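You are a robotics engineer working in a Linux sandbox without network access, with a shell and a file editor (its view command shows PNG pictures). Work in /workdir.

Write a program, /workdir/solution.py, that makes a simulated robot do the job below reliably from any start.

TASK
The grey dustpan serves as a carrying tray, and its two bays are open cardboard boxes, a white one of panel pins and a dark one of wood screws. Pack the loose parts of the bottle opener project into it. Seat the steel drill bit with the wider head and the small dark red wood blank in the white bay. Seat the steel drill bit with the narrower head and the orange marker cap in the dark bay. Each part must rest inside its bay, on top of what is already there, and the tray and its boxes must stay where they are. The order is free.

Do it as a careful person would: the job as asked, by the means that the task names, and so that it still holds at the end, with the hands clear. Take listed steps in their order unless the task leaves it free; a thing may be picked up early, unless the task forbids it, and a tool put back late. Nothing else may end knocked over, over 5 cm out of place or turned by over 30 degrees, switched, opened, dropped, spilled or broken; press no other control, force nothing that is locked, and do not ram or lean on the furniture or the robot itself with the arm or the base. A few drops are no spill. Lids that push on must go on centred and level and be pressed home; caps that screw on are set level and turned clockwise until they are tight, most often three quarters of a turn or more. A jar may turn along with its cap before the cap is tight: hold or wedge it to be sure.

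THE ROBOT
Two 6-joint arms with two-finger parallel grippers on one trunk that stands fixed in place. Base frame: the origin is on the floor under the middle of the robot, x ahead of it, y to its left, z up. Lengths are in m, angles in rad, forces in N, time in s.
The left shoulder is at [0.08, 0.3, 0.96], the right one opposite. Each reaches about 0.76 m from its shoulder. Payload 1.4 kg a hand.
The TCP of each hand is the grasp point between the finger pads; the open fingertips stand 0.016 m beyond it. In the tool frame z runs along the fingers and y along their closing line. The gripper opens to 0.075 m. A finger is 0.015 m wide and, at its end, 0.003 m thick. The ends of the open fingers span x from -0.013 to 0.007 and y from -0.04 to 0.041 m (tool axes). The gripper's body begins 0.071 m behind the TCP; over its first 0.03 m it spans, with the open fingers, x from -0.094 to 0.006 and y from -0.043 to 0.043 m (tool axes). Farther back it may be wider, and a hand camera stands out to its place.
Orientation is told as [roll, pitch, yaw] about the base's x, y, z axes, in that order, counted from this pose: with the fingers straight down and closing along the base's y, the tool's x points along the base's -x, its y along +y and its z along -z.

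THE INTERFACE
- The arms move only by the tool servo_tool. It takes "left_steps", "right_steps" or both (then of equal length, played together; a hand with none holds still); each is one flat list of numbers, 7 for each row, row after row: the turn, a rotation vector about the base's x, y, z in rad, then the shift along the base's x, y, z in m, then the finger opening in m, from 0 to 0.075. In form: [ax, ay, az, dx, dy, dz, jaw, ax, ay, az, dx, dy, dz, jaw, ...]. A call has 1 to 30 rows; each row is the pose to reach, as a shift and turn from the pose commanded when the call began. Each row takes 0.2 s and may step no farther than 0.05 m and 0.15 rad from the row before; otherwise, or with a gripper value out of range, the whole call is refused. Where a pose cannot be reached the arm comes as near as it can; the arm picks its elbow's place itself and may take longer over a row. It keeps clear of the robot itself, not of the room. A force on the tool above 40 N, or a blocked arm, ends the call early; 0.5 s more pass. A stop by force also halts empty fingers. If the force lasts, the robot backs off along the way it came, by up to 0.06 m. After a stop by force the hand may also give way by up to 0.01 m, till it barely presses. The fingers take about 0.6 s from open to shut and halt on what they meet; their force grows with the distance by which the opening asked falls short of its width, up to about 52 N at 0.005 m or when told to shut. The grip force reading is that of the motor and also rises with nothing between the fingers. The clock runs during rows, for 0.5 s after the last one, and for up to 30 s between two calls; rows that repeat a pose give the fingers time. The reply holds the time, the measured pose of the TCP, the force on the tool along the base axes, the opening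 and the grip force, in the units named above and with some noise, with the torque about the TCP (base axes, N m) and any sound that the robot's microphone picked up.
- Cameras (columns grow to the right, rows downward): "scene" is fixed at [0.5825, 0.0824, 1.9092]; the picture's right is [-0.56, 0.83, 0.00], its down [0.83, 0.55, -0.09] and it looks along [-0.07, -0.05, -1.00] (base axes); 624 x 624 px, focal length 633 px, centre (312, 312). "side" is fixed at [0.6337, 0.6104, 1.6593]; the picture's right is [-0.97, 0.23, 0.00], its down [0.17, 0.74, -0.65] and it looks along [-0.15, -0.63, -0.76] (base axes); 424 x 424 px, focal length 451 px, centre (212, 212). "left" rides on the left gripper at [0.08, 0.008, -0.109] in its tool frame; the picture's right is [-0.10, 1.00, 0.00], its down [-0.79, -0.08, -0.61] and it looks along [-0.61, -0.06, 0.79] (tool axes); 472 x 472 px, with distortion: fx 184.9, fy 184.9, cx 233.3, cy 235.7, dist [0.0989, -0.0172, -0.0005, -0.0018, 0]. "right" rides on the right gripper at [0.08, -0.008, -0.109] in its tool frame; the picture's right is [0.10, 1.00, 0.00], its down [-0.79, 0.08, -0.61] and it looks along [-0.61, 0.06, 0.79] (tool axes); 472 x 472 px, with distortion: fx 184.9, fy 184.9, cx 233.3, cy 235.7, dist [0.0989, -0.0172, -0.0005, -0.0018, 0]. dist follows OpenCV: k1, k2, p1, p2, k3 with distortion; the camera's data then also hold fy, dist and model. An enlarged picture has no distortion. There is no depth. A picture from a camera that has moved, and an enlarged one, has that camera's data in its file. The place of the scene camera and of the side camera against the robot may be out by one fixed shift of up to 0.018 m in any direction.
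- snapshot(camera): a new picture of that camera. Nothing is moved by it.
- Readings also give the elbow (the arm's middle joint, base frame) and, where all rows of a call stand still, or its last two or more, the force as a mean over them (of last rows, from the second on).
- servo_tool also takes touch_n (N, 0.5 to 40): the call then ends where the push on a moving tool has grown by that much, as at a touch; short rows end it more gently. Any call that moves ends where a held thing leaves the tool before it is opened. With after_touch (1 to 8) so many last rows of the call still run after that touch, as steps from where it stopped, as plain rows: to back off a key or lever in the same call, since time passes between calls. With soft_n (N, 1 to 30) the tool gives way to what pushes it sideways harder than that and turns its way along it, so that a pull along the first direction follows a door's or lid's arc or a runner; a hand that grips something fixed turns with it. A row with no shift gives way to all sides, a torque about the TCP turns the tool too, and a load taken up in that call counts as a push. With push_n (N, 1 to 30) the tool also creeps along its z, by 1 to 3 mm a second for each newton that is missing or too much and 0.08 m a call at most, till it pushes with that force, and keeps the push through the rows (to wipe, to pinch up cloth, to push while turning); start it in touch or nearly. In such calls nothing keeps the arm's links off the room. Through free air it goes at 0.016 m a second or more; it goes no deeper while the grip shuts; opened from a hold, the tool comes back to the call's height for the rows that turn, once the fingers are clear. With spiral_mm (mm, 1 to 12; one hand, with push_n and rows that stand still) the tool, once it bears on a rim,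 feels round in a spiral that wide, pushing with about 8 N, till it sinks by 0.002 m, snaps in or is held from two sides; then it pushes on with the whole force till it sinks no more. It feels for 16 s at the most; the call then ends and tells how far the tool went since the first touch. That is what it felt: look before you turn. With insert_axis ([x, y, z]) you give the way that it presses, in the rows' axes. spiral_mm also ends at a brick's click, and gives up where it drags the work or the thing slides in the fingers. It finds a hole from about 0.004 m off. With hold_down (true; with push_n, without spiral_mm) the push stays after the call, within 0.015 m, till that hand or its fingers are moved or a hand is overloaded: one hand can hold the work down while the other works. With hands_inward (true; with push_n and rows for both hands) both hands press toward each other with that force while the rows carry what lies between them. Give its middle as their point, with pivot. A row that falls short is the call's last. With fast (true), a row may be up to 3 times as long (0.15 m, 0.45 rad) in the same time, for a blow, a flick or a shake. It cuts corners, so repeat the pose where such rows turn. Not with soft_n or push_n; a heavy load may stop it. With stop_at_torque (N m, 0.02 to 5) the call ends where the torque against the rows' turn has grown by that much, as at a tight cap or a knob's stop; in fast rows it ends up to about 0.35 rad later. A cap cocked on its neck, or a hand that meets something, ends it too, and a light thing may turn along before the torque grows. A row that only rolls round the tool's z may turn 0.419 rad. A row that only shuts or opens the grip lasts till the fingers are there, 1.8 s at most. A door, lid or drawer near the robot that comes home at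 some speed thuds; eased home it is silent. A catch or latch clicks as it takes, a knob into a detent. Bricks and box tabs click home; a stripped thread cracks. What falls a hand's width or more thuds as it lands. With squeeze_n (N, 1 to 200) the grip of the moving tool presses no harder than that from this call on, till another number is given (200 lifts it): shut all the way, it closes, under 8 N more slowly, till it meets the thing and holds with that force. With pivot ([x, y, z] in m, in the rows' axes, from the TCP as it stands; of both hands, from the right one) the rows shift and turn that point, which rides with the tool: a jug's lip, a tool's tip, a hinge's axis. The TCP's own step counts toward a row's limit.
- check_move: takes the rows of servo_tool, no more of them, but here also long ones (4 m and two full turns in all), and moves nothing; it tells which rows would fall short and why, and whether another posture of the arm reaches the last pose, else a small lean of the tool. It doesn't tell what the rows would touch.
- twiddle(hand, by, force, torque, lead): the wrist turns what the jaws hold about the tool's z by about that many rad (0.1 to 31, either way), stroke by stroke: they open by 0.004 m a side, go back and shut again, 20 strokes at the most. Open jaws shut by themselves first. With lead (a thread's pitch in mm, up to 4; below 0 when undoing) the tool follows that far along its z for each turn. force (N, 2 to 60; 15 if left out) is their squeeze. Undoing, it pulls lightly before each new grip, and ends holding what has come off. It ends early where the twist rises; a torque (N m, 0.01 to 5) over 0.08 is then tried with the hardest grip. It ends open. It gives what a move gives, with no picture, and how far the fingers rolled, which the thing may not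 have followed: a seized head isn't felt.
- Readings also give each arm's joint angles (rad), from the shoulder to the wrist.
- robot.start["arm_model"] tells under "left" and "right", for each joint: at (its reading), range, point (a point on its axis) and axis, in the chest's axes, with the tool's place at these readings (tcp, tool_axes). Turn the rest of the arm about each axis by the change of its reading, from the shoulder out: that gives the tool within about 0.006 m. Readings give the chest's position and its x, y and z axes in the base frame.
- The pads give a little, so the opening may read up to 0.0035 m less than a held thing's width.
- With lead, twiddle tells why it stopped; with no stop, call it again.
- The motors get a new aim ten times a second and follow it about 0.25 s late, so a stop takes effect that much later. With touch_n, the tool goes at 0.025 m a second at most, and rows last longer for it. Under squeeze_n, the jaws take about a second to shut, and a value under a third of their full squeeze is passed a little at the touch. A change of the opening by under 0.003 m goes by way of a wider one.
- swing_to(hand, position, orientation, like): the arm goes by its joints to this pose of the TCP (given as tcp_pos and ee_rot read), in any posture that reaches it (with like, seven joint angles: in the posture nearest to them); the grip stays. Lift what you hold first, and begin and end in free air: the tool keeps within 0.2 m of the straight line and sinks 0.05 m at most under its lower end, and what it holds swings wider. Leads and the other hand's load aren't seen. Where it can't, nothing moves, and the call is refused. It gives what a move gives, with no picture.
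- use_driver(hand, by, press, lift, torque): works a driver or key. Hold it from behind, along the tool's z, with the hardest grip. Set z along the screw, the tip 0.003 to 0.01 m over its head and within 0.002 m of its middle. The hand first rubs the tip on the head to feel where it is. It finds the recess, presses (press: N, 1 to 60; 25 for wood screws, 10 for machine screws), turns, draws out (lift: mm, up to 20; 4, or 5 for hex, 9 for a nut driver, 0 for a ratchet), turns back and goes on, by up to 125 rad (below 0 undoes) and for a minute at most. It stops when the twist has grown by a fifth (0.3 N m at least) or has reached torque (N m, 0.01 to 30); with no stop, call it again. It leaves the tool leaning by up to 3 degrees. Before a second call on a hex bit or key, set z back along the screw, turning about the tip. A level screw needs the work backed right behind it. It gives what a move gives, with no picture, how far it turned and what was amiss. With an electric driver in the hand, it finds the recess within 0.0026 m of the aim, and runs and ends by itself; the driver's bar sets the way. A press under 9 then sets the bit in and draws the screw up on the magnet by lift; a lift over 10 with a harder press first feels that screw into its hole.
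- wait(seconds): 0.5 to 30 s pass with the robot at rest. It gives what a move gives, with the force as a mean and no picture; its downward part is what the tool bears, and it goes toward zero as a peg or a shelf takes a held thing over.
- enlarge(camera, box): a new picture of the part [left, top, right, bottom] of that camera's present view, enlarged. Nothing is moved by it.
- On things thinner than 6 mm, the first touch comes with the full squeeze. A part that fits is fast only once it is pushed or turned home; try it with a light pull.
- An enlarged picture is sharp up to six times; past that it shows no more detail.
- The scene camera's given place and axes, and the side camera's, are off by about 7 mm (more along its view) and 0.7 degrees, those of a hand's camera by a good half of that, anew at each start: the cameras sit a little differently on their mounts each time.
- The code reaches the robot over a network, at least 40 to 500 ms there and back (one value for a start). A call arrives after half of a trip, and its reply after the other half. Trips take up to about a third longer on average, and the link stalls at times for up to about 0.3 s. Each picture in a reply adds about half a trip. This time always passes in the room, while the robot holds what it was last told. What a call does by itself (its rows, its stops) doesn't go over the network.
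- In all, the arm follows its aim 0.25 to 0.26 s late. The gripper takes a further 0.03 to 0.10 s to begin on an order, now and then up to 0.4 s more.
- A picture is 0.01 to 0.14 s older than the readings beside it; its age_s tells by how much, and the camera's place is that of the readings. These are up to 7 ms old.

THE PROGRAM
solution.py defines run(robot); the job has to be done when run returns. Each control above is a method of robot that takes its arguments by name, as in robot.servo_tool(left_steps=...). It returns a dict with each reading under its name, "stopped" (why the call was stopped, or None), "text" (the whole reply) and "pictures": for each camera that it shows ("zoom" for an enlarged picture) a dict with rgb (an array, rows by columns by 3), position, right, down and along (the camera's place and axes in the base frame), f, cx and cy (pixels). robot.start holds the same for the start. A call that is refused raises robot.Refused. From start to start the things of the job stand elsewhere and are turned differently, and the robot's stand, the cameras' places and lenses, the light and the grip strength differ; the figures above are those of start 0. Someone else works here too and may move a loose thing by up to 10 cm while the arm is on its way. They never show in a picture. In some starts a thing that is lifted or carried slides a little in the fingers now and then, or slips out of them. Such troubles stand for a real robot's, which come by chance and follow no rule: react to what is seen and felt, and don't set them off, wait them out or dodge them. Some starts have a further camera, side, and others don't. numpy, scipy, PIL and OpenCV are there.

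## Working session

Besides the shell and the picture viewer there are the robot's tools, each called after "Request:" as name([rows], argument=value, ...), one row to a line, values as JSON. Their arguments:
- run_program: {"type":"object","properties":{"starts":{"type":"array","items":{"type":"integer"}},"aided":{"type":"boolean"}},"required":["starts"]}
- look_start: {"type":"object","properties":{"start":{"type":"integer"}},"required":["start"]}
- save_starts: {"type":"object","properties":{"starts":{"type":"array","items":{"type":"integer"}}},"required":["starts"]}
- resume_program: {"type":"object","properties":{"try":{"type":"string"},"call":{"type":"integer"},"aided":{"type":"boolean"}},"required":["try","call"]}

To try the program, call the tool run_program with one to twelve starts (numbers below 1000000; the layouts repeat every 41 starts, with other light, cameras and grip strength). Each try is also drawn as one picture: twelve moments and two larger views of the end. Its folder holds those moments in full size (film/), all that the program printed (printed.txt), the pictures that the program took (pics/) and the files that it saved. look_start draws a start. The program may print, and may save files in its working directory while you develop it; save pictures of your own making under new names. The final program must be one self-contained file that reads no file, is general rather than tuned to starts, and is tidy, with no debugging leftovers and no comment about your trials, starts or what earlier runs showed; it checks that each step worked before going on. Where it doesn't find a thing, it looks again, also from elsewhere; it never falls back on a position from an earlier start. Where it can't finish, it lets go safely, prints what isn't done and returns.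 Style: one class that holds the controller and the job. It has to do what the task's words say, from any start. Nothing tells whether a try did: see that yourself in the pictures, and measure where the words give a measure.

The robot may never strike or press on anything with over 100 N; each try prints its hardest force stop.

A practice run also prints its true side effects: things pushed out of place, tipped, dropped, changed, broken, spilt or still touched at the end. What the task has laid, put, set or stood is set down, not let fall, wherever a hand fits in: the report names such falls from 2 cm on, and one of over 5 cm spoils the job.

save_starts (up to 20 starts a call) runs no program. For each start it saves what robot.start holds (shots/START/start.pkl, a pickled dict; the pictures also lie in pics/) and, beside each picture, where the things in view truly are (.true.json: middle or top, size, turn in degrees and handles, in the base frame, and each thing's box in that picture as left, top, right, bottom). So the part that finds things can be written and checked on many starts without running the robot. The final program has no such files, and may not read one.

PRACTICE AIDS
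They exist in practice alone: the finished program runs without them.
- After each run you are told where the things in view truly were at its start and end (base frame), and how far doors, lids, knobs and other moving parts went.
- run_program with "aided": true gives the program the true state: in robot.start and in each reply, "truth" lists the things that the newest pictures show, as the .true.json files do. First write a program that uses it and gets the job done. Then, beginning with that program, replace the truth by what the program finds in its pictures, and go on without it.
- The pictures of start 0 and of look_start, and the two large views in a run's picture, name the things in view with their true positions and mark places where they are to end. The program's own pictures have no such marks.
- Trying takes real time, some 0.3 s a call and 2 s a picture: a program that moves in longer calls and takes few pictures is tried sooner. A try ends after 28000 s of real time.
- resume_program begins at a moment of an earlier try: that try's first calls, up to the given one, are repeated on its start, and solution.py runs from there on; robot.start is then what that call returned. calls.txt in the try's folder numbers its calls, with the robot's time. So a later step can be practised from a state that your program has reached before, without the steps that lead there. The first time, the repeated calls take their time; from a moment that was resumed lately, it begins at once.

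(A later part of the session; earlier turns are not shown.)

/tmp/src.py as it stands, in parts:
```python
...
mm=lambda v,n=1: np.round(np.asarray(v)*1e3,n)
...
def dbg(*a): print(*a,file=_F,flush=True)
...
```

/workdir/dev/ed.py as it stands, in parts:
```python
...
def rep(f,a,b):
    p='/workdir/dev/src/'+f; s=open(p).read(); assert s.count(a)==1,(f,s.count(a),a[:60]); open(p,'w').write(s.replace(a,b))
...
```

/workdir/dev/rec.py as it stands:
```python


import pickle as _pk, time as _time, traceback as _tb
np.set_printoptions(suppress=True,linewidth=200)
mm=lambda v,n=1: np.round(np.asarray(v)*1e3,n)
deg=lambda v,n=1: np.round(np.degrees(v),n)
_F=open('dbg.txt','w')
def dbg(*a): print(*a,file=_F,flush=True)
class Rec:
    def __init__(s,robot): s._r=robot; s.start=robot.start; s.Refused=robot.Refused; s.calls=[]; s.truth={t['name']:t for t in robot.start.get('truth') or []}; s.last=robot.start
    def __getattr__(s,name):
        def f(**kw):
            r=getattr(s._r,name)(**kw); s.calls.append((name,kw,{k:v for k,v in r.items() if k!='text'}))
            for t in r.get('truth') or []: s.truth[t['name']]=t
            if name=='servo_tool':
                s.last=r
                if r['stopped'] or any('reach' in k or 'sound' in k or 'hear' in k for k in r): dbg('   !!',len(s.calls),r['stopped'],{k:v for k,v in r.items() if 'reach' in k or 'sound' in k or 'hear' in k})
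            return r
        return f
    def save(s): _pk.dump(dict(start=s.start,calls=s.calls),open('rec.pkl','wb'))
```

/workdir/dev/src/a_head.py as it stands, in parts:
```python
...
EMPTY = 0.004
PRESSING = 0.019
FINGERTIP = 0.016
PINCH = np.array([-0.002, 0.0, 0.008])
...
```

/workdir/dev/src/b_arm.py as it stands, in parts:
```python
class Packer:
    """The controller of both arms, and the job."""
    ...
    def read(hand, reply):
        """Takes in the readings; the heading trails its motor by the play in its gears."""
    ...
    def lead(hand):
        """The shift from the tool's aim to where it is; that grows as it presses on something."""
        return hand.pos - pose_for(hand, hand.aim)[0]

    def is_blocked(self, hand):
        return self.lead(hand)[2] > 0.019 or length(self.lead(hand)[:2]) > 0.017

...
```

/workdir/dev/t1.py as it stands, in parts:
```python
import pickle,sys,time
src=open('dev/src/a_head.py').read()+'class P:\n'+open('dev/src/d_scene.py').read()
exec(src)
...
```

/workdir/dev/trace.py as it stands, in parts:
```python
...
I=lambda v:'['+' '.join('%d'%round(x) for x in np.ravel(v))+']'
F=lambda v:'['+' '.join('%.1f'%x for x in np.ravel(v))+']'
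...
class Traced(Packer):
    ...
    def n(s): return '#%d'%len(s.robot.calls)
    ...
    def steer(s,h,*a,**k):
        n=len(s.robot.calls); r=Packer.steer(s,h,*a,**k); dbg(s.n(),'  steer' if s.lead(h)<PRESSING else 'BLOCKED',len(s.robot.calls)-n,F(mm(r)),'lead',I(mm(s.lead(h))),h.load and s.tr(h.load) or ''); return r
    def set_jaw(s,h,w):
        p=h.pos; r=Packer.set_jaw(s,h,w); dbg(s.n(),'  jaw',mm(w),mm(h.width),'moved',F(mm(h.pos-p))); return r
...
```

```bash
cd /workdir && cat dev/src/c_sight.py dev/src/e_plan.py
```

```text
    # ------------------------------------------------------------------ where the hands are

    def error_terms(self, hand, joints, at_eye):
        """How the map's and the arms' unknown errors, at their usual size, move the tool."""
        pos, rot = pose_for(hand, joints)
        lever = pos - MAP_MIDDLE
        by_map = np.eye(6, 7)
        by_map[:3, 3:] = np.c_[np.cross(np.eye(3), lever).T, lever + at_eye * rot @ hand.eye]
        own = np.c_[jacobian(hand, joints) * JOINT_DOUBT, np.kron(np.diag([0.0015, 0.007]), rot)]
        terms = np.hstack([by_map * MAP_DOUBT] + [own * (hand is other) for other in self.hands])
        return Record(hand=hand, joints=joints, pos=pos, rot=rot, terms=terms)

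    def estimate(self, hand, joints, at_eye=False):
        """The tool's pose on the map at these readings, its covariance and the errors behind it."""
        cases = [self.error_terms(hand, joints, at_eye), *self.sightings]
        terms = np.vstack([case.terms for case in cases])
        places = np.array([[*case.joints, 9 * case.hand.side] for case in cases])
        alike = np.exp(-(length(places[:, None] - places) / 0.4) ** 2)
        joint = terms @ terms.T + np.kron(alike, scatter(0.0009, 0.003))
        for index, seen in enumerate(self.sightings, 1):
            joint[6 * index:6 * index + 6, 6 * index:6 * index + 6] += seen.noise
        trust = np.linalg.inv(joint[6:, 6:])
        weights = trust @ np.ravel([seen.error for seen in self.sightings])
        error = joint[:6, 6:] @ weights
        return Record(pos=cases[0].pos + error[:3], rot=rotation(error[3:]) @ cases[0].rot,
                      doubt=joint[:6, :6] - joint[:6, 6:] @ trust @ joint[6:, :6],
                      causes=terms[6:].T @ weights)

    def add_sighting(self, hand, fit, area):
        """Learns from a pose found by the grain; a small area of grain counts for little."""
        case = self.error_terms(hand, hand.joints, at_eye=True)
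        case.error = np.r_[fit.pos - case.pos, turn_between(case.rot, fit.rot)]
        case.noise = fit.doubt * (0.03 / area) ** 3 + scatter(0.0003, 0.001)
        self.sightings.append(case)
        by_map, by_hands = np.split(self.estimate(hand, hand.joints).causes, [len(MAP_DOUBT)])
        self.map_error = by_map * MAP_DOUBT
        for each, own in zip(self.hands, np.split(by_hands, len(self.hands))):
            each.bias = own[:6] * JOINT_DOUBT

    def map_shift(self, pos):
        """How far the map is out at these places, by its shift, turn and scale."""
        shift, turn, scale = np.split(self.map_error, [3, 6])
        return shift + np.cross(turn, pos - MAP_MIDDLE) + scale * (pos - MAP_MIDDLE)

    def rough_joints(self, hand, pos, rot):
        """About the readings at which the tool has each of many poses on the map."""
        return joints_for(hand, pos - self.map_shift(pos), rot) - hand.bias

    def joints_to(self, hand, target):
        """The readings at which the tool has the target's pose on the map."""
        tool = self.estimate(hand, self.rough_joints(hand, target.pos, target.rot))
        return self.rough_joints(hand, 2 * target.pos - tool.pos,
                                 target.rot @ tool.rot.T @ target.rot)

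    def on_map(self, hand, view, at_eye=False):
        """Gives a picture that the hand's camera has just taken its pose on the map."""
        tool = self.estimate(hand, hand.joints, at_eye)
        view.pos, view.rot = tool.pos + tool.rot @ hand.eye, tool.rot @ hand.eye_rot
        return view

    @staticmethod
    def in_tool(hand, view):
        """Gives a hand's picture its pose in the tool's frame, and marks what the gripper hides."""
        view.pos, view.rot = hand.eye, hand.eye_rot
        points = gripper_points(hand.width)
        fingers, body = points[:, 2] > -0.058, np.abs(points[:, 2] + 0.075) < 0.02
        hidden = np.zeros(view.rgb.shape[:2], np.uint8)
        for chosen in (fingers & (points[:, 1] > 0), fingers & (points[:, 1] < 0), body):
            for half in (points[:, 2] > -0.014, points[:, 2] < -0.010):
                if (chosen & half).any():
                    paint(hidden, project(view, points[chosen & half]))
        view.hidden = cv2.dilate(hidden, disc(0.008 * view.focal[0]))
        return view

    def finger_view(self, hand):
        """An enlarged picture around the TCP, with its pose in the tool's frame."""
        whole = view_of(self.robot.start["pictures"][hand.name])
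        return self.in_tool(hand, self.enlarge(hand.name, whole.centre, 0.55 * whole.focal[0]))

    def find_eye(self, hand):
        """Finds where the camera truly sits, from the fingers' outline at two openings."""
        z = np.r_[np.arange(FINGERTIP - 0.002, -0.022, -0.0015), [FINGERTIP] * 12]
        _, front, thick = finger_section(z)
        tip = z == FINGERTIP
        thick[tip] *= np.linspace(0.2, 0.7, tip.sum())
        sides = np.array([[-1], [1]])
        normals = vectors(0, sides * ~tip, 2 * tip).reshape(-1, 3)
        looks = []
        for opening in (0.01, JAW_OPEN):
            self.set_jaw(hand, opening)
            view = self.finger_view(hand)
            edges = vectors(front, sides * (hand.width / 2 + thick), z).reshape(-1, 3)
            looks.append((view, blur(view.rgb[..., 0], 0.7), edges))

        def cost(trial, gap):
            total = 0
            for view, red, edges in looks:
                inner, outer = (sample(red, project(view, edges + way * normals - trial[:, None]))
                                for way in (-gap, gap))
                total = total + np.tanh((inner - outer) / 80).mean(axis=1) / len(looks)
            return total

        shift, _ = search(partial(cost, gap=0.002), np.zeros(3), 0.006, 600)
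        shift, fit = search(partial(cost, gap=0.0004), shift, 0.002, rounds=15)
        if fit < -0.25:
            hand.eye = hand.eye + shift
        return fit < -0.25

    def look(self, hand):
        """A new picture from the hand's camera, placed on the map by the grain that it shows."""
        view = self.in_tool(hand, self.snapshot(hand.name))
        view.matched = self.sight(hand, self.on_map(hand, view, at_eye=True))
        return self.on_map(hand, view)

    def sight(self, hand, view):
        """Matches the grain in a hand's picture to the map; True if that gave the hand's pose."""
        prior = self.estimate(hand, hand.joints, at_eye=True)
        prior.doubt = prior.doubt + scatter(0.0015, 0.007)
        seen = self.grain_seen(view)
        if seen is None:
            return False
        rays = (seen.points - view.pos) @ prior.rot
        order = length(seen.points - seen.middle)
        fits = []
        for fit in self.grain_guesses(hand, prior, seen):
            for radius in (0.06, 0.09, 0.14, 1.0):
                near = np.flatnonzero(order < radius)[:3000]
                fit = self.match_grain(hand, prior, fit, rays[near], seen.values[near], 6)
            fits.append(fit)
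        fit = max(fits, key=lambda fit: fit.score)
        fit = self.match_grain(hand, prior, fit, rays, seen.values, 15)
        if fit.score > 0.55:
            self.add_sighting(hand, fit, seen.area)
        return fit.score > 0.55

    def grain_seen(self, view):
        """The grain that a hand's picture shows sharply and the map holds too, or None."""
        cell = 0.0007
        offsets = np.arange(-0.25, 0.25, cell)
        ground = grid(view.pos[0] + offsets, view.pos[1] + offsets, BENCH)
        pixels = project(view, ground)
        wood = cv2.medianBlur((colours(view.rgb)["wood"] > 0.5).astype(np.uint8), 5)
        across, along = np.gradient(pixels, cell, axis=(0, 1))
        area = np.abs(across[..., 0] * along[..., 1] - across[..., 1] * along[..., 0])
        mask = ((sample(cv2.erode(wood, disc(2), borderValue=0), pixels) > 0.99)
                & (area > 350 * length(along)) & ((ground - view.pos) @ view.rot[:, 2] > 0.02))
        shared = mask & (sample(self.grain_count, map_pixels(ground, GRAIN_CELL)) > 0)
        if shared.sum() * cell ** 2 < 0.003:
            return None
        image = grain(sample(view.rgb, pixels), mask, cell)
        worth = blur((shared * np.minimum(area / (length(along) + 1), 1000))[::10, ::10], 5)
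        chosen = np.random.default_rng(0).permutation(np.flatnonzero(mask))[:12000]
        return Record(area=shared.sum() * cell ** 2, image=image, corner=ground[0, 0], cell=cell, eye=view.pos,
                      middle=ground[::10, ::10].reshape(-1, 3)[worth.argmax()],
                      points=ground.reshape(-1, 3)[chosen], values=image.ravel()[chosen])

    def grain_guesses(self, hand, prior, seen):
        """Likely poses of the tool, each slid to where a patch of its grain fits the map best."""
        cell, half = 2 * GRAIN_CELL, 55
        spread = np.sqrt(np.diag(prior.doubt))
        slide = int(min(3 * spread[:2].max() + 0.3 * spread[3:].max(), 0.05) / cell) + 2
        coarse = np.ascontiguousarray(self.grain_map[::2, ::2, 0])
        patch = grid(*[np.arange(-half, half + 1) * cell] * 2, 0)
        count = int(np.clip(spread[3:].max() * 4000, 30, 200))
        errors = np.random.default_rng(0).multivariate_normal(np.zeros(6), prior.doubt, count)
        guesses = []
        for error in errors:
            turn = rotation(error[3:])
            pos, rot = prior.pos + error[2] * Z, turn @ prior.rot
            eye = pos + rot @ hand.eye
            middle = eye + to_level(eye, turn @ (seen.middle - seen.eye))
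            source = seen.eye + to_level(seen.eye, (middle + patch - eye) @ turn)
            pattern = sample(seen.image, (source - seen.corner)[..., 1::-1] / seen.cell)
            around = cv2.getRectSubPix(coarse, (2 * (half + slide) + 1,) * 2,
                                       tuple(map_pixels(middle, cell)))
            score = cv2.matchTemplate(around, pattern, cv2.TM_CCORR)
            score /= np.sqrt((pattern ** 2).sum() * np.count_nonzero(pattern) + 1e-9)
            shift = (np.array(np.unravel_index(score.argmax(), score.shape)) - slide) * cell
            guesses.append(Record(pos=pos + [*shift, 0], rot=rot, score=score.max()))
        return [prior] + sorted(guesses, key=lambda guess: -guess.score)[:3 + count // 20]

    def match_grain(self, hand, prior, start, rays, values, rounds):
        """Refines the tool's pose until the grain along the rays agrees with the map."""
        pos, rot = start.pos, start.rot
        belief = np.linalg.inv(4 * prior.doubt)
        for _ in range(rounds):
            eye = pos + rot @ hand.eye
            reach = to_level(eye, rays @ rot.T)
            found = sample(self.grain_map, map_pixels(eye + reach, GRAIN_CELL))
            known = found[:, 3] > 0.99
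            if known.sum() < 150:
                return Record(pos=pos, rot=rot, score=0.0)
            reach, found, own = reach[known], found[known], values[known]
            slope = np.c_[found[:, 1:3], -(found[:, 1:3] * reach[:, :2]).sum(axis=1) / reach[:, 2]]
            effect = np.c_[slope, np.cross(eye + reach - pos, slope)]
            score = unit(own) @ unit(found[:, 0])
            residue = unit(own) * length(found[:, 0]) / max(score, 0.6) - found[:, 0]
            doubt = np.linalg.inv(effect.T @ effect / 30 + belief)
            step = doubt @ (effect.T @ residue / 30
                            + belief @ np.r_[prior.pos - pos, turn_between(rot, prior.rot)])
            pos, rot = pos + step[:3], rotation(step[3:]) @ rot
        return Record(pos=pos, rot=rot, score=score, doubt=doubt)


    # ------------------------------------------------------------------ planning

    def obstacles(self, without=None):
        """All that stands on the bench, as blocks; the bench's own may be all but touched."""
        bench = Record(pos=BENCH * Z, rot=np.eye(3))
        if not self.bays:
            return [block(bench, [-2, -2, -0.5], [2, 2, 0.065])]
        return [block(bench, [-2, -2, -0.5], [2, 2, -0.002]), *self.clutter, *self.tray_blocks(),
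                *self.loose_blocks(without)]

    def tray_blocks(self):
        (a, b), high = TRAY_HALF + 0.002, RIM - BENCH
        blocks = [block(self.tray, [-a, -b, -0.1], [a, b, 0.002]),
                  block(self.tray, [-a - 0.001, -b, 0], [-a + 0.018, b, high + 0.002]),
                  block(self.tray, [-a - 0.130, -0.016, 0], [-a + 0.010, 0.016, high + 0.009])]
        for side in (-1, 1):
            slope = Record(pos=self.tray.pos + self.tray.rot @ [-0.06, side * b, high],
                           rot=self.tray.rot @ about(Y, np.arctan2(high - 0.005, a + 0.06)))
            blocks += [block(self.tray, [-a, side * b, 0], [-0.06, side * (b - 0.007), high]),
                       block(slope, [0, 0, 0], [0.175, -side * 0.007, -0.06])]
        for bay in self.bays.values():
            (a, b), (c, d) = bay.half - CARD, BOX_HALF
            blocks.append(block(bay, [-c, -d, -0.1], [c, d, FILL - RIM]))
            for side in (-1, 1):
                blocks += [block(bay, [side * a, -d, -high], [side * c, d, 0]),
                           block(bay, [-c, side * b, -high], [c, side * d, 0])]
        return blocks

    def relief(self):
        """The height of the tray and its boxes over the bench, as an image of the map."""
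        heights = np.zeros(np.round(MAP_SIZE / RELIEF_CELL).astype(int), np.float32)
        for solid in self.tray_blocks():
            xs, ys = (np.arange(-half, half, RELIEF_CELL / 2) for half in solid.half[:2])
            top = placed(grid(xs, ys, solid.half[2]).reshape(-1, 3), solid.pos, solid.rot)
            columns, rows = np.round(map_pixels(top, RELIEF_CELL)).astype(int).T
            np.maximum.at(heights, (rows, columns), top[:, 2] - BENCH)
        return heights

    def loose_blocks(self, without):
        return [block(part, [start, -half, -half], [end, half, half])
                for part in self.parts if part is not without and part.pos is not None
                for start, end, half in part.pieces[:2]]

    def obstacles_near(self, pos, without):
        return [solid for solid in self.obstacles(without)
                if clearance(pos * [1, 1, 0] + BENCH * Z, [solid], 0.2) < 0.2]

    def pose_cost(self, hand, pos, rot, opening, blocks):
        """What speaks against each of many tool poses: strained joints and lack of room."""
        used = strain(self.rough_joints(hand, pos, rot))
        cost = over(used, -1.0) ** 2 + 60 * over(used, 0.0) ** 2
        points = gripper_points(opening)
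        possible = used < 1.5
        room = clearance(placed(points, pos[possible], rot[possible]), blocks, 0.015)
        lack = (0.003 + 0.035 * length(points - FINGERTIP * Z) - room).max(axis=1)
        cost[possible] += (over(lack, 0.0) / 0.0015) ** 2 + (over(lack, 0.0025) / 0.0005) ** 2
        return np.where(possible, np.minimum(cost, 3000), cost + 3000)

    def grasps(self, hand, part):
        """The best few ways to take the part, across its axis or by its ends."""
        blocks = self.obstacles_near(part.pos, part)
        tail, _, half = part.pieces[0]
        floor = placed(surface(part), part.pos, part.rot)[:, 2].min()
        found = []
        for quarter in range(4):
            by_ends = quarter % 2
            flat = by_ends or part.square
            width = -2 * tail if by_ends else 2 * half
            opening = width + 0.016
            if opening > JAW_OPEN:
                continue
            places = np.linspace(-0.004, 0.004, 3) * part.square if by_ends else \
                np.linspace(*part.hold, 7)
            place, lean, slant = (values.ravel() for values in np.meshgrid(
                np.unique(places), [0.0] if flat else np.radians(np.arange(-30, 31, 5)),
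                np.radians(np.arange(-56, 57, 4))))
            rot = part.rot @ about(Z, quarter * np.pi / 2) @ about(X, lean) @ about(Y, slant) @ DOWN
            middle = part.pos + np.outer(place, part.rot[:, by_ends])
            tips = gripper_points(opening)
            tips = tips[tips[:, 2] == FINGERTIP]
            lowest = placed(tips, middle, rot)[..., 2].min(axis=1)
            depth = np.maximum((floor + 0.001 - lowest) / -rot[:, 2, 2], 0.003)
            bite = (FINGERTIP - depth) * np.cos(slant) + 0.004 * np.abs(np.sin(slant)) + flat * half
            pos = middle - depth[:, None] * rot[..., 2]
            cost = (np.maximum(*(self.pose_cost(hand, pos, rot, jaw, blocks)
                                 for jaw in (opening, width)))
                    + (over(0.006, bite) / 0.001) ** 2 + (lean / 0.4) ** 2 + (slant / 0.7) ** 2
                    + ((place - part.balance) / 0.014) ** 2 + 2 * by_ends)
            for group in np.unique(np.round(slant / 0.45)):
                best = np.argmin(cost + 1e6 * (np.round(slant / 0.45) != group))
                found.append(Record(hand=hand, pos=pos[best], rot=rot[best], cost=cost[best],
                                    width=width, opening=opening, up=Z))
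        return sorted(found, key=lambda grasp: grasp.cost)[:5]

    def plan_release(self, hand, part, grip, width, near=None):
        """The tool's pose that holds the part low in its bay, and the slanting way in.

        The boxes are narrowest at the mouth, so a long part dips in with one end first.
        """
        bay = self.bays[part.bay]
        blocks, others = self.obstacles_near(bay.pos, part), self.loose_blocks(part)
        skin = surface(part)
        rest = placed(part.balance * X[None], *resting_pose(part, 0, 0, 0, FILL))[0, 2]
        mouth = bay.half - CARD

        def poses(trial):
            yaw, pitch, spin = trial[..., 3:6].T
            pos = bay.pos + trial[..., :3] @ bay.rot.T
            rot = bay.rot @ about(Z, yaw) @ about(Y, pitch) @ about(X, spin)
            return (pos, rot), (pos - rot @ grip[1].T @ grip[0], rot @ grip[1].T)

        def cost(trial):
            (pos, rot), tool = poses(trial)
            pitch, spin, slope = trial[:, 4:].T
            points = placed(skin, pos, rot)
            flat, height = np.split((points - bay.pos) @ bay.rot, [2], axis=-1)
            depth = over(0.0, height)
            passing = (mouth - np.abs(flat + depth * slope[:, None, None] * X[:2])).min(axis=1)
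            inside = mouth + (BOTTOM_HALF - mouth) * depth / (RIM - FILL) - np.abs(flat)
            sunk = np.maximum(over(FILL + 0.002, points[..., 2]), -clearance(points, others, 0.001))
            proud = np.max([height[:, end, 0].min(axis=1) for end in ends_of(skin)], axis=0)
            drop = pos[:, 2] + part.balance * rot[:, 2, 0] - rest
            landing = clearance(points * [1, 1, 0] + (FILL + 0.03) * Z, others, 0.007).min(axis=1)
            return (self.pose_cost(hand, *tool, width + LET_GO, blocks)
                    + ((over(0.009, passing) / 0.002) ** 2).sum(axis=1)
                    + (over(0.004, inside.min(axis=(1, 2))) / 0.002) ** 2
                    + (sunk.max(axis=1) / 0.001) ** 2 + (over(proud, -0.006) / 0.006) ** 2
                    + (drop / 0.014) ** 2 + (over(drop, 0.036) / 0.003) ** 2
                    + (over(0.007, landing) / 0.004) ** 2
                    + (len(part.pieces) > 1) * (over(pitch, -0.2) / 0.15) ** 2
                    + (pitch / 0.5) ** 2 + (slope / 0.4) ** 2 + part.square * np.sin(2 * spin) ** 2)

        spread = np.array([0.006, 0.006, 0.006, 0.15, 0.2, 0.2, 0.15])
        if near is None:
            rng = np.random.default_rng(0)
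            seeds = rng.uniform(-1, 1, (3000, 7)) * [0.004, 0.008, 0.01, 0.4, 0.7, 1.3, 0.3]
            seeds[:, 2] -= 0.01
            seeds[::2, 3] += np.pi
            easy = strain(self.rough_joints(hand, *poses(seeds)[1]))
            seeds = seeds[np.argsort(over(easy, 0.0), kind="stable")[:400]]
            place, least = search(cost, seeds[np.argsort(cost(seeds))[:20]], spread, 160, 12)
        else:
            place, least = search(cost, near.place, spread / 2, 200, 16)
        pos, rot = poses(place)[1]
        return Record(pos=pos, rot=rot, place=place, cost=least, up=Z + place[6] * bay.rot[:, 0])

    def plan_pull(self, part):
        """How one fingertip, laid over the far edge of a part, can draw it within easy reach."""
        hand = min(self.hands, key=lambda each: length(each.base - part.pos))
        away = (part.pos - hand.base) * [1, 1, 0]
        _, end, half = part.pieces[0]
        across = 1 / (np.abs(unit(away) @ part.rot)[:2] / [end, half]).max()
        edge = part.pos + (across + 0.003) * unit(away) + half * Z
        blocks = self.obstacles_near(part.pos - 0.1 * unit(away), part)
        veers = np.radians(np.arange(-30, 31, 10))
        shifts = about(Z, veers) @ unit(away) * -np.clip(length(away) - 0.62, 0.04, 0.11)
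        ends = placed(surface(part), part.pos + shifts, part.rot)
        shift = shifts[np.argmax(clearance(ends, blocks[1:], 0.045).min(axis=1) - 0.03 * veers ** 2)]
        tilt, swing, roll = (np.radians(values.ravel()) for values in np.meshgrid(
            np.arange(40, 79, 3), np.arange(-24, 25, 12), [-110, -100, -90, -75, 75, 90, 100, 110]))
        rot = (about(Z, np.arctan2(away[1], away[0])) @ about(Y, -tilt) @ about(X, swing)
               @ about(Z, roll) @ DOWN)
        found = []
        for opening in np.linspace(0.004, JAW_OPEN, 4):
            tip = vectors(0.001, -np.sign(rot[:, 2, 1]) * (opening / 2 + 0.003), FINGERTIP)
            pos = edge - turned(rot, tip)
            cost = ((tilt / 0.3) ** 2 + (rot[:, 2, 0] / 0.25) ** 2 + (swing / 0.5) ** 2
                    + sum(self.pose_cost(hand, pos + step, rot, opening, blocks)
                          for step in (0, shift / 2, shift)))
            best = cost.argmin()
            found.append(Record(hand=hand, pos=pos[best], rot=rot[best], cost=cost[best],
                                opening=opening, shift=shift))
        return min(found, key=lambda pull: pull.cost)

    def plan(self, part):
        """The best grasp of the part, with the release that goes with it."""
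        best = None
        for rank, hand in enumerate(sorted(self.hands, key=lambda h: length(h.base - part.pos))):
            for grasp in self.grasps(hand, part):
                if best and grasp.cost + 8 * rank > best.cost:
                    break
                grasp.release = self.plan_release(hand, part, grip_of(part, grasp), grasp.width)
                grasp.cost += grasp.release.cost
                if best is None or grasp.cost < best.cost:
                    best = grasp
        return best
```

```bash
cd /workdir && cat dev/src/d_scene.py; ls . dev; cat dev/mk.sh
```

```text
    # ------------------------------------------------------------------ the scene

    def snapshot(self, camera):
        return view_of(self.robot.snapshot(camera=camera)["pictures"][camera])

    def enlarge(self, camera, middle, half):
        size = self.robot.start["pictures"][camera]["rgb"].shape[0]
        half = int(min(half, size // 2))
        u, v = (int(value) for value in np.clip(middle, half, size - half))
        reply = self.robot.enlarge(camera=camera, box=[u - half, v - half, u + half, v + half])
        return view_of(reply["pictures"]["zoom"])

    def close_up(self, point, reach, camera="scene"):
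        """An enlarged picture from a fixed camera that reaches this far around the point."""
        whole = view_of(self.robot.start["pictures"][camera])
        half = reach * whole.focal[0] / ((point - whole.pos) @ whole.rot[:, 2])
        return self.enlarge(camera, project(whole, point), half)

    def learn_grain(self, view):
        """Adds the bare wood in a scene picture to the map."""
        ground = map_grid(GRAIN_CELL * 20, BENCH)
        rows, columns = np.nonzero(sample(np.ones(view.rgb.shape[:2]), project(view, ground)))
        if len(rows) == 0:
            return
        window = np.s_[rows.min() * 20:rows.max() * 20 + 20,
                       columns.min() * 20:columns.max() * 20 + 20]
        xs, ys = (o + GRAIN_CELL * np.arange(w.start, w.stop) for o, w in zip(MAP_ORIGIN, window))
        pixels = project(view, grid(xs, ys, BENCH))
        wood = (sample(colours(view.rgb)["wood"], pixels) > 0.5).astype(np.uint8)
        wood = cv2.erode(cv2.medianBlur(wood, 5), disc(6))
        pattern = grain(sample(view.rgb, pixels), wood, GRAIN_CELL)
        layers = np.dstack([pattern, *np.gradient(pattern, GRAIN_CELL), wood])
        wood = cv2.erode(wood, disc(1)) > 0
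        self.grain_count[window] += wood
        share = (wood / np.maximum(self.grain_count[window], 1))[..., None]
        self.grain_map[window] += share * (layers - self.grain_map[window])

    @staticmethod
    def find_tray(view):
        """The dustpan's pose, with x toward its dark lip, or None."""
        grey = 1 - colours(view.rgb)["wood"]
        mask = sample(grey, project(view, map_grid(0.002, BENCH + 0.02))) > 0.5
        boxes = [cv2.minAreaRect(blob) for blob in blobs(cv2.medianBlur(np.uint8(mask), 7), 15)]
        misfit = [np.abs(np.sort(box[1]) * 0.001 - TRAY_HALF).max() for box in boxes]
        if not boxes or min(misfit) > 0.03:
            return None
        middle, _, angle = boxes[np.argmin(misfit)]
        pos = np.r_[MAP_ORIGIN + 0.002 * np.array(middle[::-1]), BENCH]
        yaws = np.radians(np.arange(0, 360, 90) - angle)
        strips = grid(TRAY_HALF[0] - np.array([0.07, 0.025]), np.linspace(-0.08, 0.08, 30), 0)
        floor, lip = (sample(brightness(view.rgb), project(view, placed(strip, pos, about(Z, yaws))))
                      for strip in strips)
        yaw = yaws[np.percentile(floor - lip, 25, axis=1).argmax()]
        rays = tray_corners(pos, about(Z, yaw)) - view.pos
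        corners = (view.pos + to_level(view.pos, rays) - pos) @ about(Z, yaw)
        hull = corners[cv2.convexHull(np.float32(corners[:, :2]), returnPoints=False).ravel()]
        edges = polyline([*hull, hull[0]], 0.004)
        outward = unit(np.cross(np.roll(edges, -1, axis=0) - edges, Z))

        def cost(trial):
            pose = vectors(trial[:, 0], trial[:, 1], BENCH), about(Z, trial[:, 2])
            return sum(np.sign(gap) * sample(grey, project(view, placed(edges + gap * outward, *pose)))
                       for gap in (-0.008, -0.002, 0.002, 0.008)).mean(axis=1) / 2

        (x, y, yaw), fit = search(cost, [*pos[:2], yaw], [0.012, 0.012, 0.08])
        return Record(pos=np.array([x, y, BENCH]), rot=about(Z, yaw)) if fit < -0.44 else None

    def find_bays(self, view):
        """Finds both boxes' mouths; the white box has the paler walls and the wider mouth."""
        guesses = placed(vectors(-0.025, [-0.057, 0.057], RIM - BENCH), self.tray.pos, self.tray.rot)
        bays = sorted((self.find_mouth(view, guess) for guess in guesses),
                      key=lambda bay: bay.shade + 80 * bay.half[1])
        return dict(zip(("dark", "white"), bays))

    def find_mouth(self, view, guess):
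        """Finds a box's mouth near a place, by the pale cut edge of the card."""
        level = brightness(blur(view.rgb, 0.6))
        offsets = np.arange(-280, 281) * 0.00025
        fits = []
        for yaw in np.radians(np.arange(-6, 6.1, 0.75)):
            rot = self.tray.rot @ about(Z, yaw + np.pi / 2)
            flat = sample(level, project(view, placed(grid(offsets, offsets, 0), guess, rot)))
            ends = self.edge_pair(flat[:, np.abs(offsets) < 0.017], offsets, 0.087, 0.104)
            sides = self.edge_pair(flat[np.abs(offsets) < 0.032].T, offsets, 0.053, 0.068)
            middle, half, strength = np.array([ends, sides]).T
            fits.append(Record(pos=guess + rot @ [*middle, 0], rot=rot, half=half, strength=strength))
        bay = max(fits, key=lambda fit: fit.strength.sum())
        require(bay.strength.min() > 0.15, "the boxes aren't to be seen")
        a, b = bay.half + 0.0008
        walls = polyline([[a, b, 0], [-a, b, 0], [-a, -b, 0], [a, -b, 0], [a, b, 0]], 0.002)
        bay.shade = sample(level, project(view, placed(walls, bay.pos, bay.rot))).mean()
        bay.pattern = pattern_around(view, bay.pos, bay.rot, bay.half + 0.003)
        return bay

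    @staticmethod
    def follow_box(bay, view):
        """A bay as it stands in a later close-up, found by the pattern that it showed at first."""
        best = None
        for rot in bay.rot @ about(Z, np.radians(np.arange(-8, 8.1, 0.5))):
            around = pattern_around(view, bay.pos, rot, bay.half + 0.035)
            score = cv2.matchTemplate(around, bay.pattern, cv2.TM_CCORR_NORMED)
            shift = np.unravel_index(score.argmax(), score.shape) - (np.array(score.shape) - 1) / 2
            if best is None or score.max() > best["score"]:
                best = dict(pos=bay.pos + rot @ [*shift * GRAIN_CELL, 0], rot=rot, score=score.max())
        return Record(**vars(bay) | best) if best["score"] > 0.25 else bay

    @staticmethod
    def edge_pair(strip, offsets, least, most):
        """Middle, half distance and strength of two bright lines with shade between them."""
        lines = []
        for inward in (5, -5):
            rise = strip - np.roll(strip, -inward, axis=0)
            ridge = rise + 0.7 * np.minimum(rise, strip - np.roll(strip, inward, axis=0))
            lines.append(ndimage.gaussian_filter1d(np.clip(ridge, 0, 1.5).mean(axis=1), 1.0))
        gap = offsets[None, :] - offsets[:, None]
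        score = np.sqrt(np.outer(*lines)) * (gap > least) * (gap < most)
        low, high = offsets[list(np.unravel_index(score.argmax(), score.shape))]
        return (low + high) / 2, (high - low) / 2, score.max()

    @staticmethod
    def spot_part(part, view, likeness, level):
        """The likeliest places (x, y, yaw) of a part in a picture, the best first."""
        cell = 0.002
        flat = sample(likeness, project(view, map_grid(cell, level)))
        around = grid(*[np.arange(-28, 29) * cell] * 2, 0)
        yaws = np.radians(np.arange(0, 360, 8))
        scores = []
        for yaw in yaws:
            local = around @ about(Z, yaw)
            inside = np.any([(local[..., 0] > start) & (local[..., 0] < end)
                             & (np.abs(local[..., 1]) < half)
                             for start, end, half in part.pieces], axis=0).astype(np.float32)
            ring = cv2.dilate(inside, disc(4)) - cv2.dilate(inside, disc(1))
            scores.append(cv2.filter2D(flat, -1, inside / inside.sum() - ring / ring.sum()))
        score, turn = np.max(scores, axis=0), np.argmax(scores, axis=0)
        peaks = np.argwhere((score == cv2.dilate(score, disc(20))) & (score > 0.25))
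        peaks = sorted(map(tuple, peaks), key=lambda peak: -score[peak])[:4]
        return [(*(MAP_ORIGIN + cell * np.array(peak)), yaws[turn[peak]]) for peak in peaks]

    def find_on_bench(self, part, view, enlarging=False):
        """The pose in which a picture shows the part lying on the bench, or None."""
        shares, steel = colours(view.rgb), part.colour == "steel"
        likeness = shares[part.colour] * (1 - self.without_tray(view).hidden)
        if steel:
            likeness *= ramp(blur(shares["bright"], view.focal[0] / 900), 0.0, 0.55)
        for guess in self.spot_part(part, view, likeness, BENCH + 0.01):
            close = self.close_up(np.r_[guess[:2], BENCH], 0.09) if enlarging else view
            found = self.fit_lying(part, self.outline_fit(part, self.without_tray(close)), guess)
            if found.score > 0.42 and (not steel or self.is_this_bit(part, close, found)):
                return found
        return None

    def find_on_tray(self, part, view):
        """The pose in which a close-up shows the part lying or leaning on the tray, or None.

        Steel doesn't stand out there by its colour, only by the pattern that it has covered.
        """
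        shown, relief = colours(view.rgb)[part.colour], self.relief()
        if part.colour == "steel":
            shown = changes(view.rgb, self.updated(part.tray_before)) * ramp(blur(shown, 3), 0, 0.3)
        skins = [surface(part, [piece]) for piece in part.pieces[:2]]

        def cost(trial):
            pos, rot = leaning_pose(part, *trial.T, relief)
            shares = []
            for skin in skins:
                tops = placed(skin * X, pos, rot) + np.abs(skin[:, 2]).max() * Z
                points = placed(skin[::3] * [1, 0.8, 0.8], pos, rot)
                shares.append(np.mean((2 * sample(shown, project(view, points)) - 1)
                                      * self.in_sight(points, tops[:, ::3], view.pos), axis=1))
            shares[0] *= length(np.cross(rot[..., 0], unit(pos - view.pos)))
            return -np.mean(shares, axis=0)

        pixels = np.argwhere(cv2.erode(shown, disc(3)) > 0.5)[:, ::-1]
        if len(pixels) == 0:
            return None
        rng = np.random.default_rng(0)
        seeds = view.pos + to_level(view.pos, rays_at(view, rng.choice(pixels, 4000)), RIM - 0.02)
        seeds += rng.normal(size=seeds.shape) * [0.012, 0.012, 10]
        place, least = search(cost, seeds[np.argsort(cost(seeds))[:30]], [0.005, 0.005, 0.2])
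        pos, rot = leaning_pose(part, *place, relief)
        return Record(pos=pos, rot=rot) if least < -0.53 else None

    def updated(self, before):
        """An earlier close-up of the tray, with its boxes shifted to where they stand now."""
        pixels = vectors(*np.indices(before.hidden.shape)[::-1])
        points = before.pos + to_level(before.pos, rays_at(before, pixels), RIM)
        for bay, old in ((self.bays[name], before.bays[name]) for name in self.bays):
            box = is_over(points, bay, BOX_HALF + 0.004)
            pixels[box] = project(before, placed((points[box] - bay.pos) @ bay.rot, old.pos, old.rot))
        return sample(before.rgb, pixels)

    def in_sight(self, points, tops, eye):
        """How surely, 0 to 1, points aren't hidden by a box's wall or among what it holds."""
        at_rim = eye + to_level(eye, points - eye, RIM)
        seen = np.ones(points.shape[:-1])
        for bay in self.bays.values():
            uncovered = is_over(at_rim, bay, bay.half) * ramp(tops[..., 2] - FILL, 0.01, 0.02)
            seen = np.where(is_over(points, bay, BOX_HALF) & (points[..., 2] < RIM), uncovered, seen)
        return seen

    def without_tray(self, view):
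        """Marks what the tray hides in a picture."""
        corners = tray_corners(self.tray.pos, self.tray.rot)
        if np.all((corners - view.pos) @ view.rot[:, 2] > 0.1):
            paint(view.hidden, project(view, corners))
        return view

    @staticmethod
    def is_this_bit(part, view, pose):
        """Whether the grey patch at this pose shines, and is as long and as wide as the bit."""
        ray = unit(pose.pos - view.pos)
        side = unit(np.cross(pose.rot[:, 0], ray))
        axes = np.array([np.cross(ray, side), side, ray])
        around = grid(np.arange(-80, 81), np.arange(-30, 31), 0) / 1000
        pixels, shares = project(view, pose.pos + around @ axes), colours(view.rgb)
        grey = sample(np.maximum(1 - shares["steel"], view.hidden), pixels) < 0.5
        patches, _ = ndimage.label(ndimage.maximum_filter(grey, 3))
        size = np.ptp(around[patches == patches[70:90, 30].max(), :2], axis=0) - 0.001
        skin = (placed(surface(part), pose.pos, pose.rot) - view.pos) @ axes.T
        long, wide = size / length(pose.pos - view.pos) / np.ptp(skin[:, :2] / skin[:, 2:], axis=0)
        shine = np.percentile(sample(shares["bright"], pixels[35:125, 27:34]), 85)
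        return shine > 0.85 and 0.8 < long < 1.2 and 0.65 < wide < 1.2

    @staticmethod
    def outline_fit(part, view):
        """A function that rates, 0 to 1, how well the picture shows the part at many poses."""
        layers = np.dstack([view.hidden, colours(view.rgb)[part.colour],
                            np.log(blur(view.rgb[..., :2], 0.7) + 8)]).astype(np.float32)
        by_edge = 0.5 if part.colour == "steel" else 0.35

        def fit(pos, rot, gap):
            points, normals, counts = outline(part, pos, rot, view.pos)
            inner, outer = (sample(layers, project(view, points + way * normals))
                            for way in (-gap, gap))
            step, seen = inner - outer, (1 - inner[..., 0]) * (1 - outer[..., 0])
            edge = length(step[..., 2:])
            rating = (1 - by_edge) * step[..., 1] + by_edge * edge / (edge + 0.25)
            return np.average(seen * rating + (1 - seen) * 0.25, axis=1, weights=counts)

        return fit

    @staticmethod
    def fit_lying(part, fit, guess, lying=resting_pose):
        """The pose near the guess (x, y, yaw) in which the part lies, and how well it fits."""
        def cost(trial, gap):
            pose = lying(part, *trial.T)
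            return -(fit(*pose, gap) + fit(*pose, gap / 2)) / 2

        results = []
        for flip in (0, np.pi)[:len(part.pieces)]:
            rough, _ = search(partial(cost, gap=0.004), np.add(guess, [0, 0, flip]),
                              [0.006, 0.006, 0.12], 200, 5)
            results.append(search(partial(cost, gap=0.0015), rough, [0.0015, 0.0015, 0.03], 120, 6))
        place, _ = min(results, key=lambda result: result[1])
        pos, rot = lying(part, *place)
        return Record(pos=pos, rot=rot, score=fit(pos[None], rot[None], 0.002)[0])

    @staticmethod
    def mark_edges(part, view):
        """The edges that a part shows in a picture of the fingers, as places on the part."""
        inside = np.zeros(view.hidden.shape, np.uint8)
        for piece in part.pieces:
            paint(inside, project(view, placed(surface(part, [piece]), *part.grip)))
        wood = cv2.erode(colours(view.rgb)["wood"], disc(2))
        field = edge_field(view.rgb)
        strong = cv2.dilate(inside, disc(0.02 * view.focal[0])) * (length(field) > 0.45 + wood / 3)
        rows, columns = np.random.default_rng(0).permutation(np.argwhere(strong))[:800].T
        rays = rays_at(view, np.c_[columns, rows])
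        body = np.vstack([surface(part) * [1, share, share] for share in np.linspace(0.1, 1, 8)])
        body = placed(body, *part.grip) - view.pos
        depths = rays @ body.T
        aside = np.sqrt(over(length(body) ** 2, depths ** 2))
        nearest = body[(over(aside, 0.002) + 0.15 * depths).argmin(axis=1)]
        points = view.pos + rays * length(nearest)[:, None]
        free = (view.hidden[rows, columns] == 0) | (points[:, 0] > 0.010)
        edges = field[rows[free], columns[free]]
        lengthwise = edges[:, :1] > 0.3
        weights = np.where(lengthwise, 1.05 - lengthwise.mean(), lengthwise.mean())
        return Record(points=(points[free] - part.grip[0]) @ part.grip[1],
                      edges=edges * weights / (edges ** 2 * weights).sum())

    @staticmethod
    def fit_held(part, view):
        """The pose between the fingers in which a part's marked edges fit best, and how well."""
        field = edge_field(view.rgb)
        pos, rot = part.grip

        def poses(trial):
            turn = about(Y, trial[..., 2])
            return turn @ (pos - PINCH) + PINCH + vectors(trial[..., 0], 0, trial[..., 1]), turn @ rot

        def cost(trial, image):
            found = sample(image, project(view, placed(part.marks.points, *poses(trial))))
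            return np.abs(trial) @ [8, 8, 0.15] - (found * part.marks.edges).sum(axis=(1, 2))

        soft = partial(cost, image=blur(field, 2.5))
        seeds = [search(soft, [0, 0, turn], [0.005, 0.005, 0.2], 300, 5)[0] for turn in (-0.4, 0, 0.4)]
        slid, least = min((search(partial(cost, image=field), seed, [0.002, 0.002, 0.04], 100, 8)
                           for seed in [*seeds, np.zeros(3)]), key=lambda result: result[1])
        return Record(grip=poses(slid), score=-least, slid=slid)

    def find_clutter(self, view):
        """Blocks for whatever else stands on the bench, each about as high as it is wide."""
        cell = 0.002
        ground = map_grid(cell, BENCH + 0.015)
        wood = sample(colours(view.rgb)["wood"], project(view, ground)) > 0.5
        bench = np.zeros(wood.shape, np.uint8)
        paint(bench, max(blobs(wood, 2), key=cv2.contourArea))
        self.clutter = []
        unknown = clearance(ground, self.obstacles()[1:]) > 0.016
        for blob in blobs((cv2.erode(bench, disc(4)) > 0) & unknown & ~wood, 2):
            middle, size, angle = cv2.minAreaRect(blob)
            frame = Record(pos=np.r_[MAP_ORIGIN + cell * np.array(middle[::-1]), BENCH],
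                           rot=about(Z, -np.radians(angle)))
            b, a = np.array(size) * cell / 2 + 0.002
            self.clutter.append(block(frame, [-a, -b, 0], [a, b, min(2 * a, 2 * b, 0.042)]))

.:
dev
pics
runs
shots
solution.py
start0

dev:
all.py
cases_014_start0.pkl
cases_014_start1.pkl
cases_014_start3.pkl
cases_014_start7.pkl
cases_015_start10.pkl
cases_015_start15.pkl
cases_015_start19.pkl
cases_015_start5.pkl
cases_015_start6.pkl
cases_015_start9.pkl
collect.py
collect2.py
collect3.py
collect4.py
collect5.py
collect6.py
e1.py
e2.py
e3.py
e4.py
e5.py
ed.py
fa.py
fake.py
faults.py
g1.py
g2.py
g3.py
g4.py
g5.py
g6.py
g7.py
g8.py
g9.py
held_014_start0.pkl
held_014_start1.pkl
held_014_start3.pkl
held_014_start7.pkl
held_015_start10.pkl
held_015_start15.pkl
held_015_start19.pkl
held_015_start5.pkl
held_015_start6.pkl
held_015_start9.pkl
held_016_start43.pkl
held_016_start45.pkl
held_016_start49.pkl
held_016_start52.pkl
held_016_start53.pkl
held_016_start54.pkl
held_016_start57.pkl
held_016_start58.pkl
kin.py
lay.py
load.py
loc2.pkl
loc3.pkl
loc4.pkl
m0.png
m1.png
m2.png
mk.sh
mont.py
ontray_015_start10.pkl
ontray_015_start15.pkl
ontray_015_start19.pkl
ontray_015_start5.pkl
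ontray_015_start6.pkl
ontray_015_start9.pkl
ontray_016_start43.pkl
ontray_016_start45.pkl
ontray_016_start49.pkl
ontray_016_start52.pkl
ontray_016_start53.pkl
ontray_016_start54.pkl
ontray_016_start57.pkl
ontray_016_start58.pkl
ontray_017_start49.pkl
ontray_017_start53.pkl
ontray_017_start59.pkl
ontray_018_start42.pkl
ontray_018_start46.pkl
ontray_018_start50.pkl
p1.py
p2.py
plans_017_start49.pkl
plans_017_start53.pkl
plans_017_start59.pkl
rec.py
replay.py
rest_014_start0.pkl
rest_014_start1.pkl
rest_014_start3.pkl
rest_014_start7.pkl
rest_015_start10.pkl
rest_015_start15.pkl
rest_015_start19.pkl
rest_015_start5.pkl
rest_015_start6.pkl
rest_015_start9.pkl
rest_016_start43.pkl
rest_016_start45.pkl
rest_016_start49.pkl
rest_016_start52.pkl
rest_016_start53.pkl
rest_016_start54.pkl
rest_016_start57.pkl
rest_016_start58.pkl
scenes_014_start0.pkl
scenes_014_start1.pkl
scenes_014_start3.pkl
scenes_014_start7.pkl
scenes_015_start10.pkl
scenes_015_start15.pkl
scenes_015_start19.pkl
scenes_015_start5.pkl
scenes_015_start6.pkl
scenes_015_start9.pkl
scenes_016_start43.pkl
scenes_016_start45.pkl
scenes_016_start49.pkl
scenes_016_start52.pkl
scenes_016_start53.pkl
scenes_016_start54.pkl
scenes_016_start57.pkl
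scenes_016_start58.pkl
seg.pkl
show.py
show2.py
show3.py
sight_014_start0.pkl
sight_014_start1.pkl
sight_014_start3.pkl
sight_014_start7.pkl
sight_015_start10.pkl
sight_015_start15.pkl
sight_015_start19.pkl
sight_015_start5.pkl
sight_015_start6.pkl
sight_015_start9.pkl
sizes_017_start49.pkl
sizes_017_start53.pkl
sizes_017_start59.pkl
src
src_016
sum.sh
summ.py
t.png
t1.py
t10.py
t11.py
t12.py
t13.py
t14.py
t15.py
t16.py
t17.py
t18.py
t19.py
t2.py
t20.py
t21.py
t22.py
t23.py
t24.py
t25.py
t26.py
t27.py
t28.py
t29.py
t3.py
t30.py
t31.py
t32.py
t33.py
t34.py
t35.py
t36.py
t37.py
t38.py
t39.py
t4.py
t40.py
t41.py
t5.py
t6.py
t7.py
t8.py
t9.py
t_a.png
t_mark.png
t_narr.png
t_wide.png
t_wood.png
tile.py
tr.py
trace.py
vis.py
x1.py
x2.py
#!/bin/sh
cd /workdir; cat dev/src/*.py dev/rec.py "$@" > solution.py
```

```bash
cd /workdir && cat dev/rec.py dev/ed.py dev/load.py dev/show3.py; df -h /workdir | tail -1; du -sh runs
```

```text
import pickle as _pk, time as _time, traceback as _tb
np.set_printoptions(suppress=True,linewidth=200)
mm=lambda v,n=1: np.round(np.asarray(v)*1e3,n)
deg=lambda v,n=1: np.round(np.degrees(v),n)
_F=open('dbg.txt','w')
def dbg(*a): print(*a,file=_F,flush=True)
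class Rec:
    def __init__(s,robot): s._r=robot; s.start=robot.start; s.Refused=robot.Refused; s.calls=[]; s.truth={t['name']:t for t in robot.start.get('truth') or []}; s.last=robot.start
    def __getattr__(s,name):
        def f(**kw):
            r=getattr(s._r,name)(**kw); s.calls.append((name,kw,{k:v for k,v in r.items() if k!='text'}))
            for t in r.get('truth') or []: s.truth[t['name']]=t
            if name=='servo_tool':
                s.last=r
                if r['stopped'] or any('reach' in k or 'sound' in k or 'hear' in k for k in r): dbg('   !!',len(s.calls),r['stopped'],{k:v for k,v in r.items() if 'reach' in k or 'sound' in k or 'hear' in k})
            return r
        return f
    def save(s): _pk.dump(dict(start=s.start,calls=s.calls),open('rec.pkl','wb'))
import re
def rep(f,a,b):
    p='/workdir/dev/src/'+f; s=open(p).read(); assert s.count(a)==1,(f,s.count(a),a[:60]); open(p,'w').write(s.replace(a,b))
def fn(f,name,new):
    "replace a whole function or method"
    p='/workdir/dev/src/'+f; s=open(p).read()
    m=re.search(r'^( *)(@staticmethod\n *)?def '+name+r'\(.*\n(?:(?:\1 .*|)\n)*',s,re.M); assert m,name
    old=m.group(0); tail=old[len(old.rstrip('\n')):]
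    open(p,'w').write(s[:m.start()]+(new.strip('\n')+tail if new.strip() else '')+s[m.end():])
import glob,pickle,sys,time
exec(compile(''.join(open(f).read() for f in sorted(glob.glob('/workdir/dev/src/*.py'))),'/workdir/dev/all.py','exec'))
open('/workdir/dev/all.py','w').write(''.join(open(f).read() for f in sorted(glob.glob('/workdir/dev/src/*.py'))))
np.set_printoptions(suppress=True,linewidth=200)
mm=lambda v,n=1: np.round(np.asarray(v)*1e3,n)
deg=lambda v,n=1: np.round(np.degrees(v),n)
import pickle,sys,cv2,numpy as np,glob
ims=[]
for tag in sys.argv[3:]:
    tag,_,k=tag.partition(':')
    D=pickle.load(open(glob.glob(f'/workdir/runs/*{tag}/rec.pkl')[0],'rb')); sz=int(sys.argv[2])
    r=D['calls'][int(k)-1][2] if k else [c[2] for c in D['calls'] if c[0]=='enlarge' and c[1]['camera']=='scene'][-1]
    im=cv2.resize(r['pictures']['zoom']['rgb'][30:-30,30:-30,::-1],(sz,sz),interpolation=cv2.INTER_AREA); cv2.putText(im,tag,(4,16),0,.5,(0,255,0)); ims.append(im)
n=int(sys.argv[1])
while len(ims)%n: ims.append(ims[0]*0)
cv2.imwrite('/workdir/dev/t.png',np.vstack([np.hstack(ims[i:i+n]) for i in range(0,len(ims),n)]))
/dev/vda        252G  6.4G   75G   8% /
3.3G	runs
```

```bash
cd /workdir/dev && python - <<'E'
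from ed import *
rep('a_head.py','PRESSING = 0.019\n','')
s=open('trace.py').read()
s=s.replace("""dbg(s.n(),'  steer' if s.lead(h)<PRESSING else 'BLOCKED',len(s.robot.calls)-n,F(mm(r)),""","""dbg(s.n(),'  steer' if not s.wasb else 'BLOCKED',len(s.robot.calls)-n,F(mm(r)),""")
s=s.replace("n=len(s.robot.calls); r=Packer.steer","n=len(s.robot.calls); s.wasb=False; r=Packer.steer")
s=s.replace("    def set_jaw(s,h,w):","""    def is_blocked(s,h):
        r=Packer.is_blocked(s,h)
        if r and not s.wasb: dbg(s.n(),'LEAD',I(mm(s.lead(h))))
        s.wasb=s.wasb or r; return r
    def set_jaw(s,h,w):""")
open('trace.py','w').write(s)
E
cat t41.py | head -40; grep -n "PULL\|PLAN" ../runs/016_start52/dbg.txt
```

```text
from t38 import *
import itertools
W=[]; seen=set()
L=[(c['tag'][4:],c['whole'],c['before']) for c in cases()]
for f in glob.glob('scenes_014*.pkl'): S=pickle.load(open(f,'rb'))[1][0]; L.append((f[16:-4],S[1],S[2]))
for tag,w,b in L:
    if tag in seen: continue
    seen.add(tag); P=Packer.__new__(Packer); P.bays={}; P.tray=P.find_tray(view_of(w)); v=view_of(b); B=sorted(P.find_bays(v).values(),key=lambda b:b.pos[1]); v.level=brightness(blur(v.rgb,.6)); v.warm=np.log(blur(v.rgb[...,0],.8)+8)-np.log(blur(v.rgb[...,2],.8)+8); v.rgb=None; W.append((v,B))
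print(len(W)); R=[]
for out,dz,q,face,key in itertools.product((.0008,.0012,.0016,.002,.003),(0,.003,.006,.012),(25,50,75,None),(0,1),('level','warm')):
    m=[]
    for v,B in W:
        s=[]
        for bay in B:
            a,b=bay.half+out; walls=polyline([[a,b,0],[-a,b,0],[-a,-b,0],[a,-b,0],[a,b,0]],.002)
            if face: walls=walls[walls@bay.rot.T@(v.pos-bay.pos)>0]
            x=sample(getattr(v,key),project(v,placed(walls-dz*Z,bay.pos,bay.rot))); s.append(x.mean() if q is None else np.percentile(x,q))
        m.append(s[1]-s[0])
    R.append((min(m)/np.mean(m) if np.mean(m)>0 else -9,min(m),np.mean(m),out,dz,q,face,key))
for r in sorted(R,key=lambda r:-r[0])[:12]: print(np.round(r[:3],2),*r[3:])
17:#37 PLAN wide [-32 158 912]t99 l 0 1 9 tilt [30] [-4 -6 -6] [14 -24 -48]
34:#85 PLAN wood [-14 265 910]t0 l 0 2 8 tilt [52] [-2 -6 -3] [179 19 41]
51:#133 PLAN narr [13 -118 908]t94 r 0 1 7 tilt [36] [5 -8 -14] [177 -29 36]
68:#178 PLAN mark [-99 -143 906]t90 r 0 1 4 tilt [12] [6 -10 -14] [181 -11 31]
```

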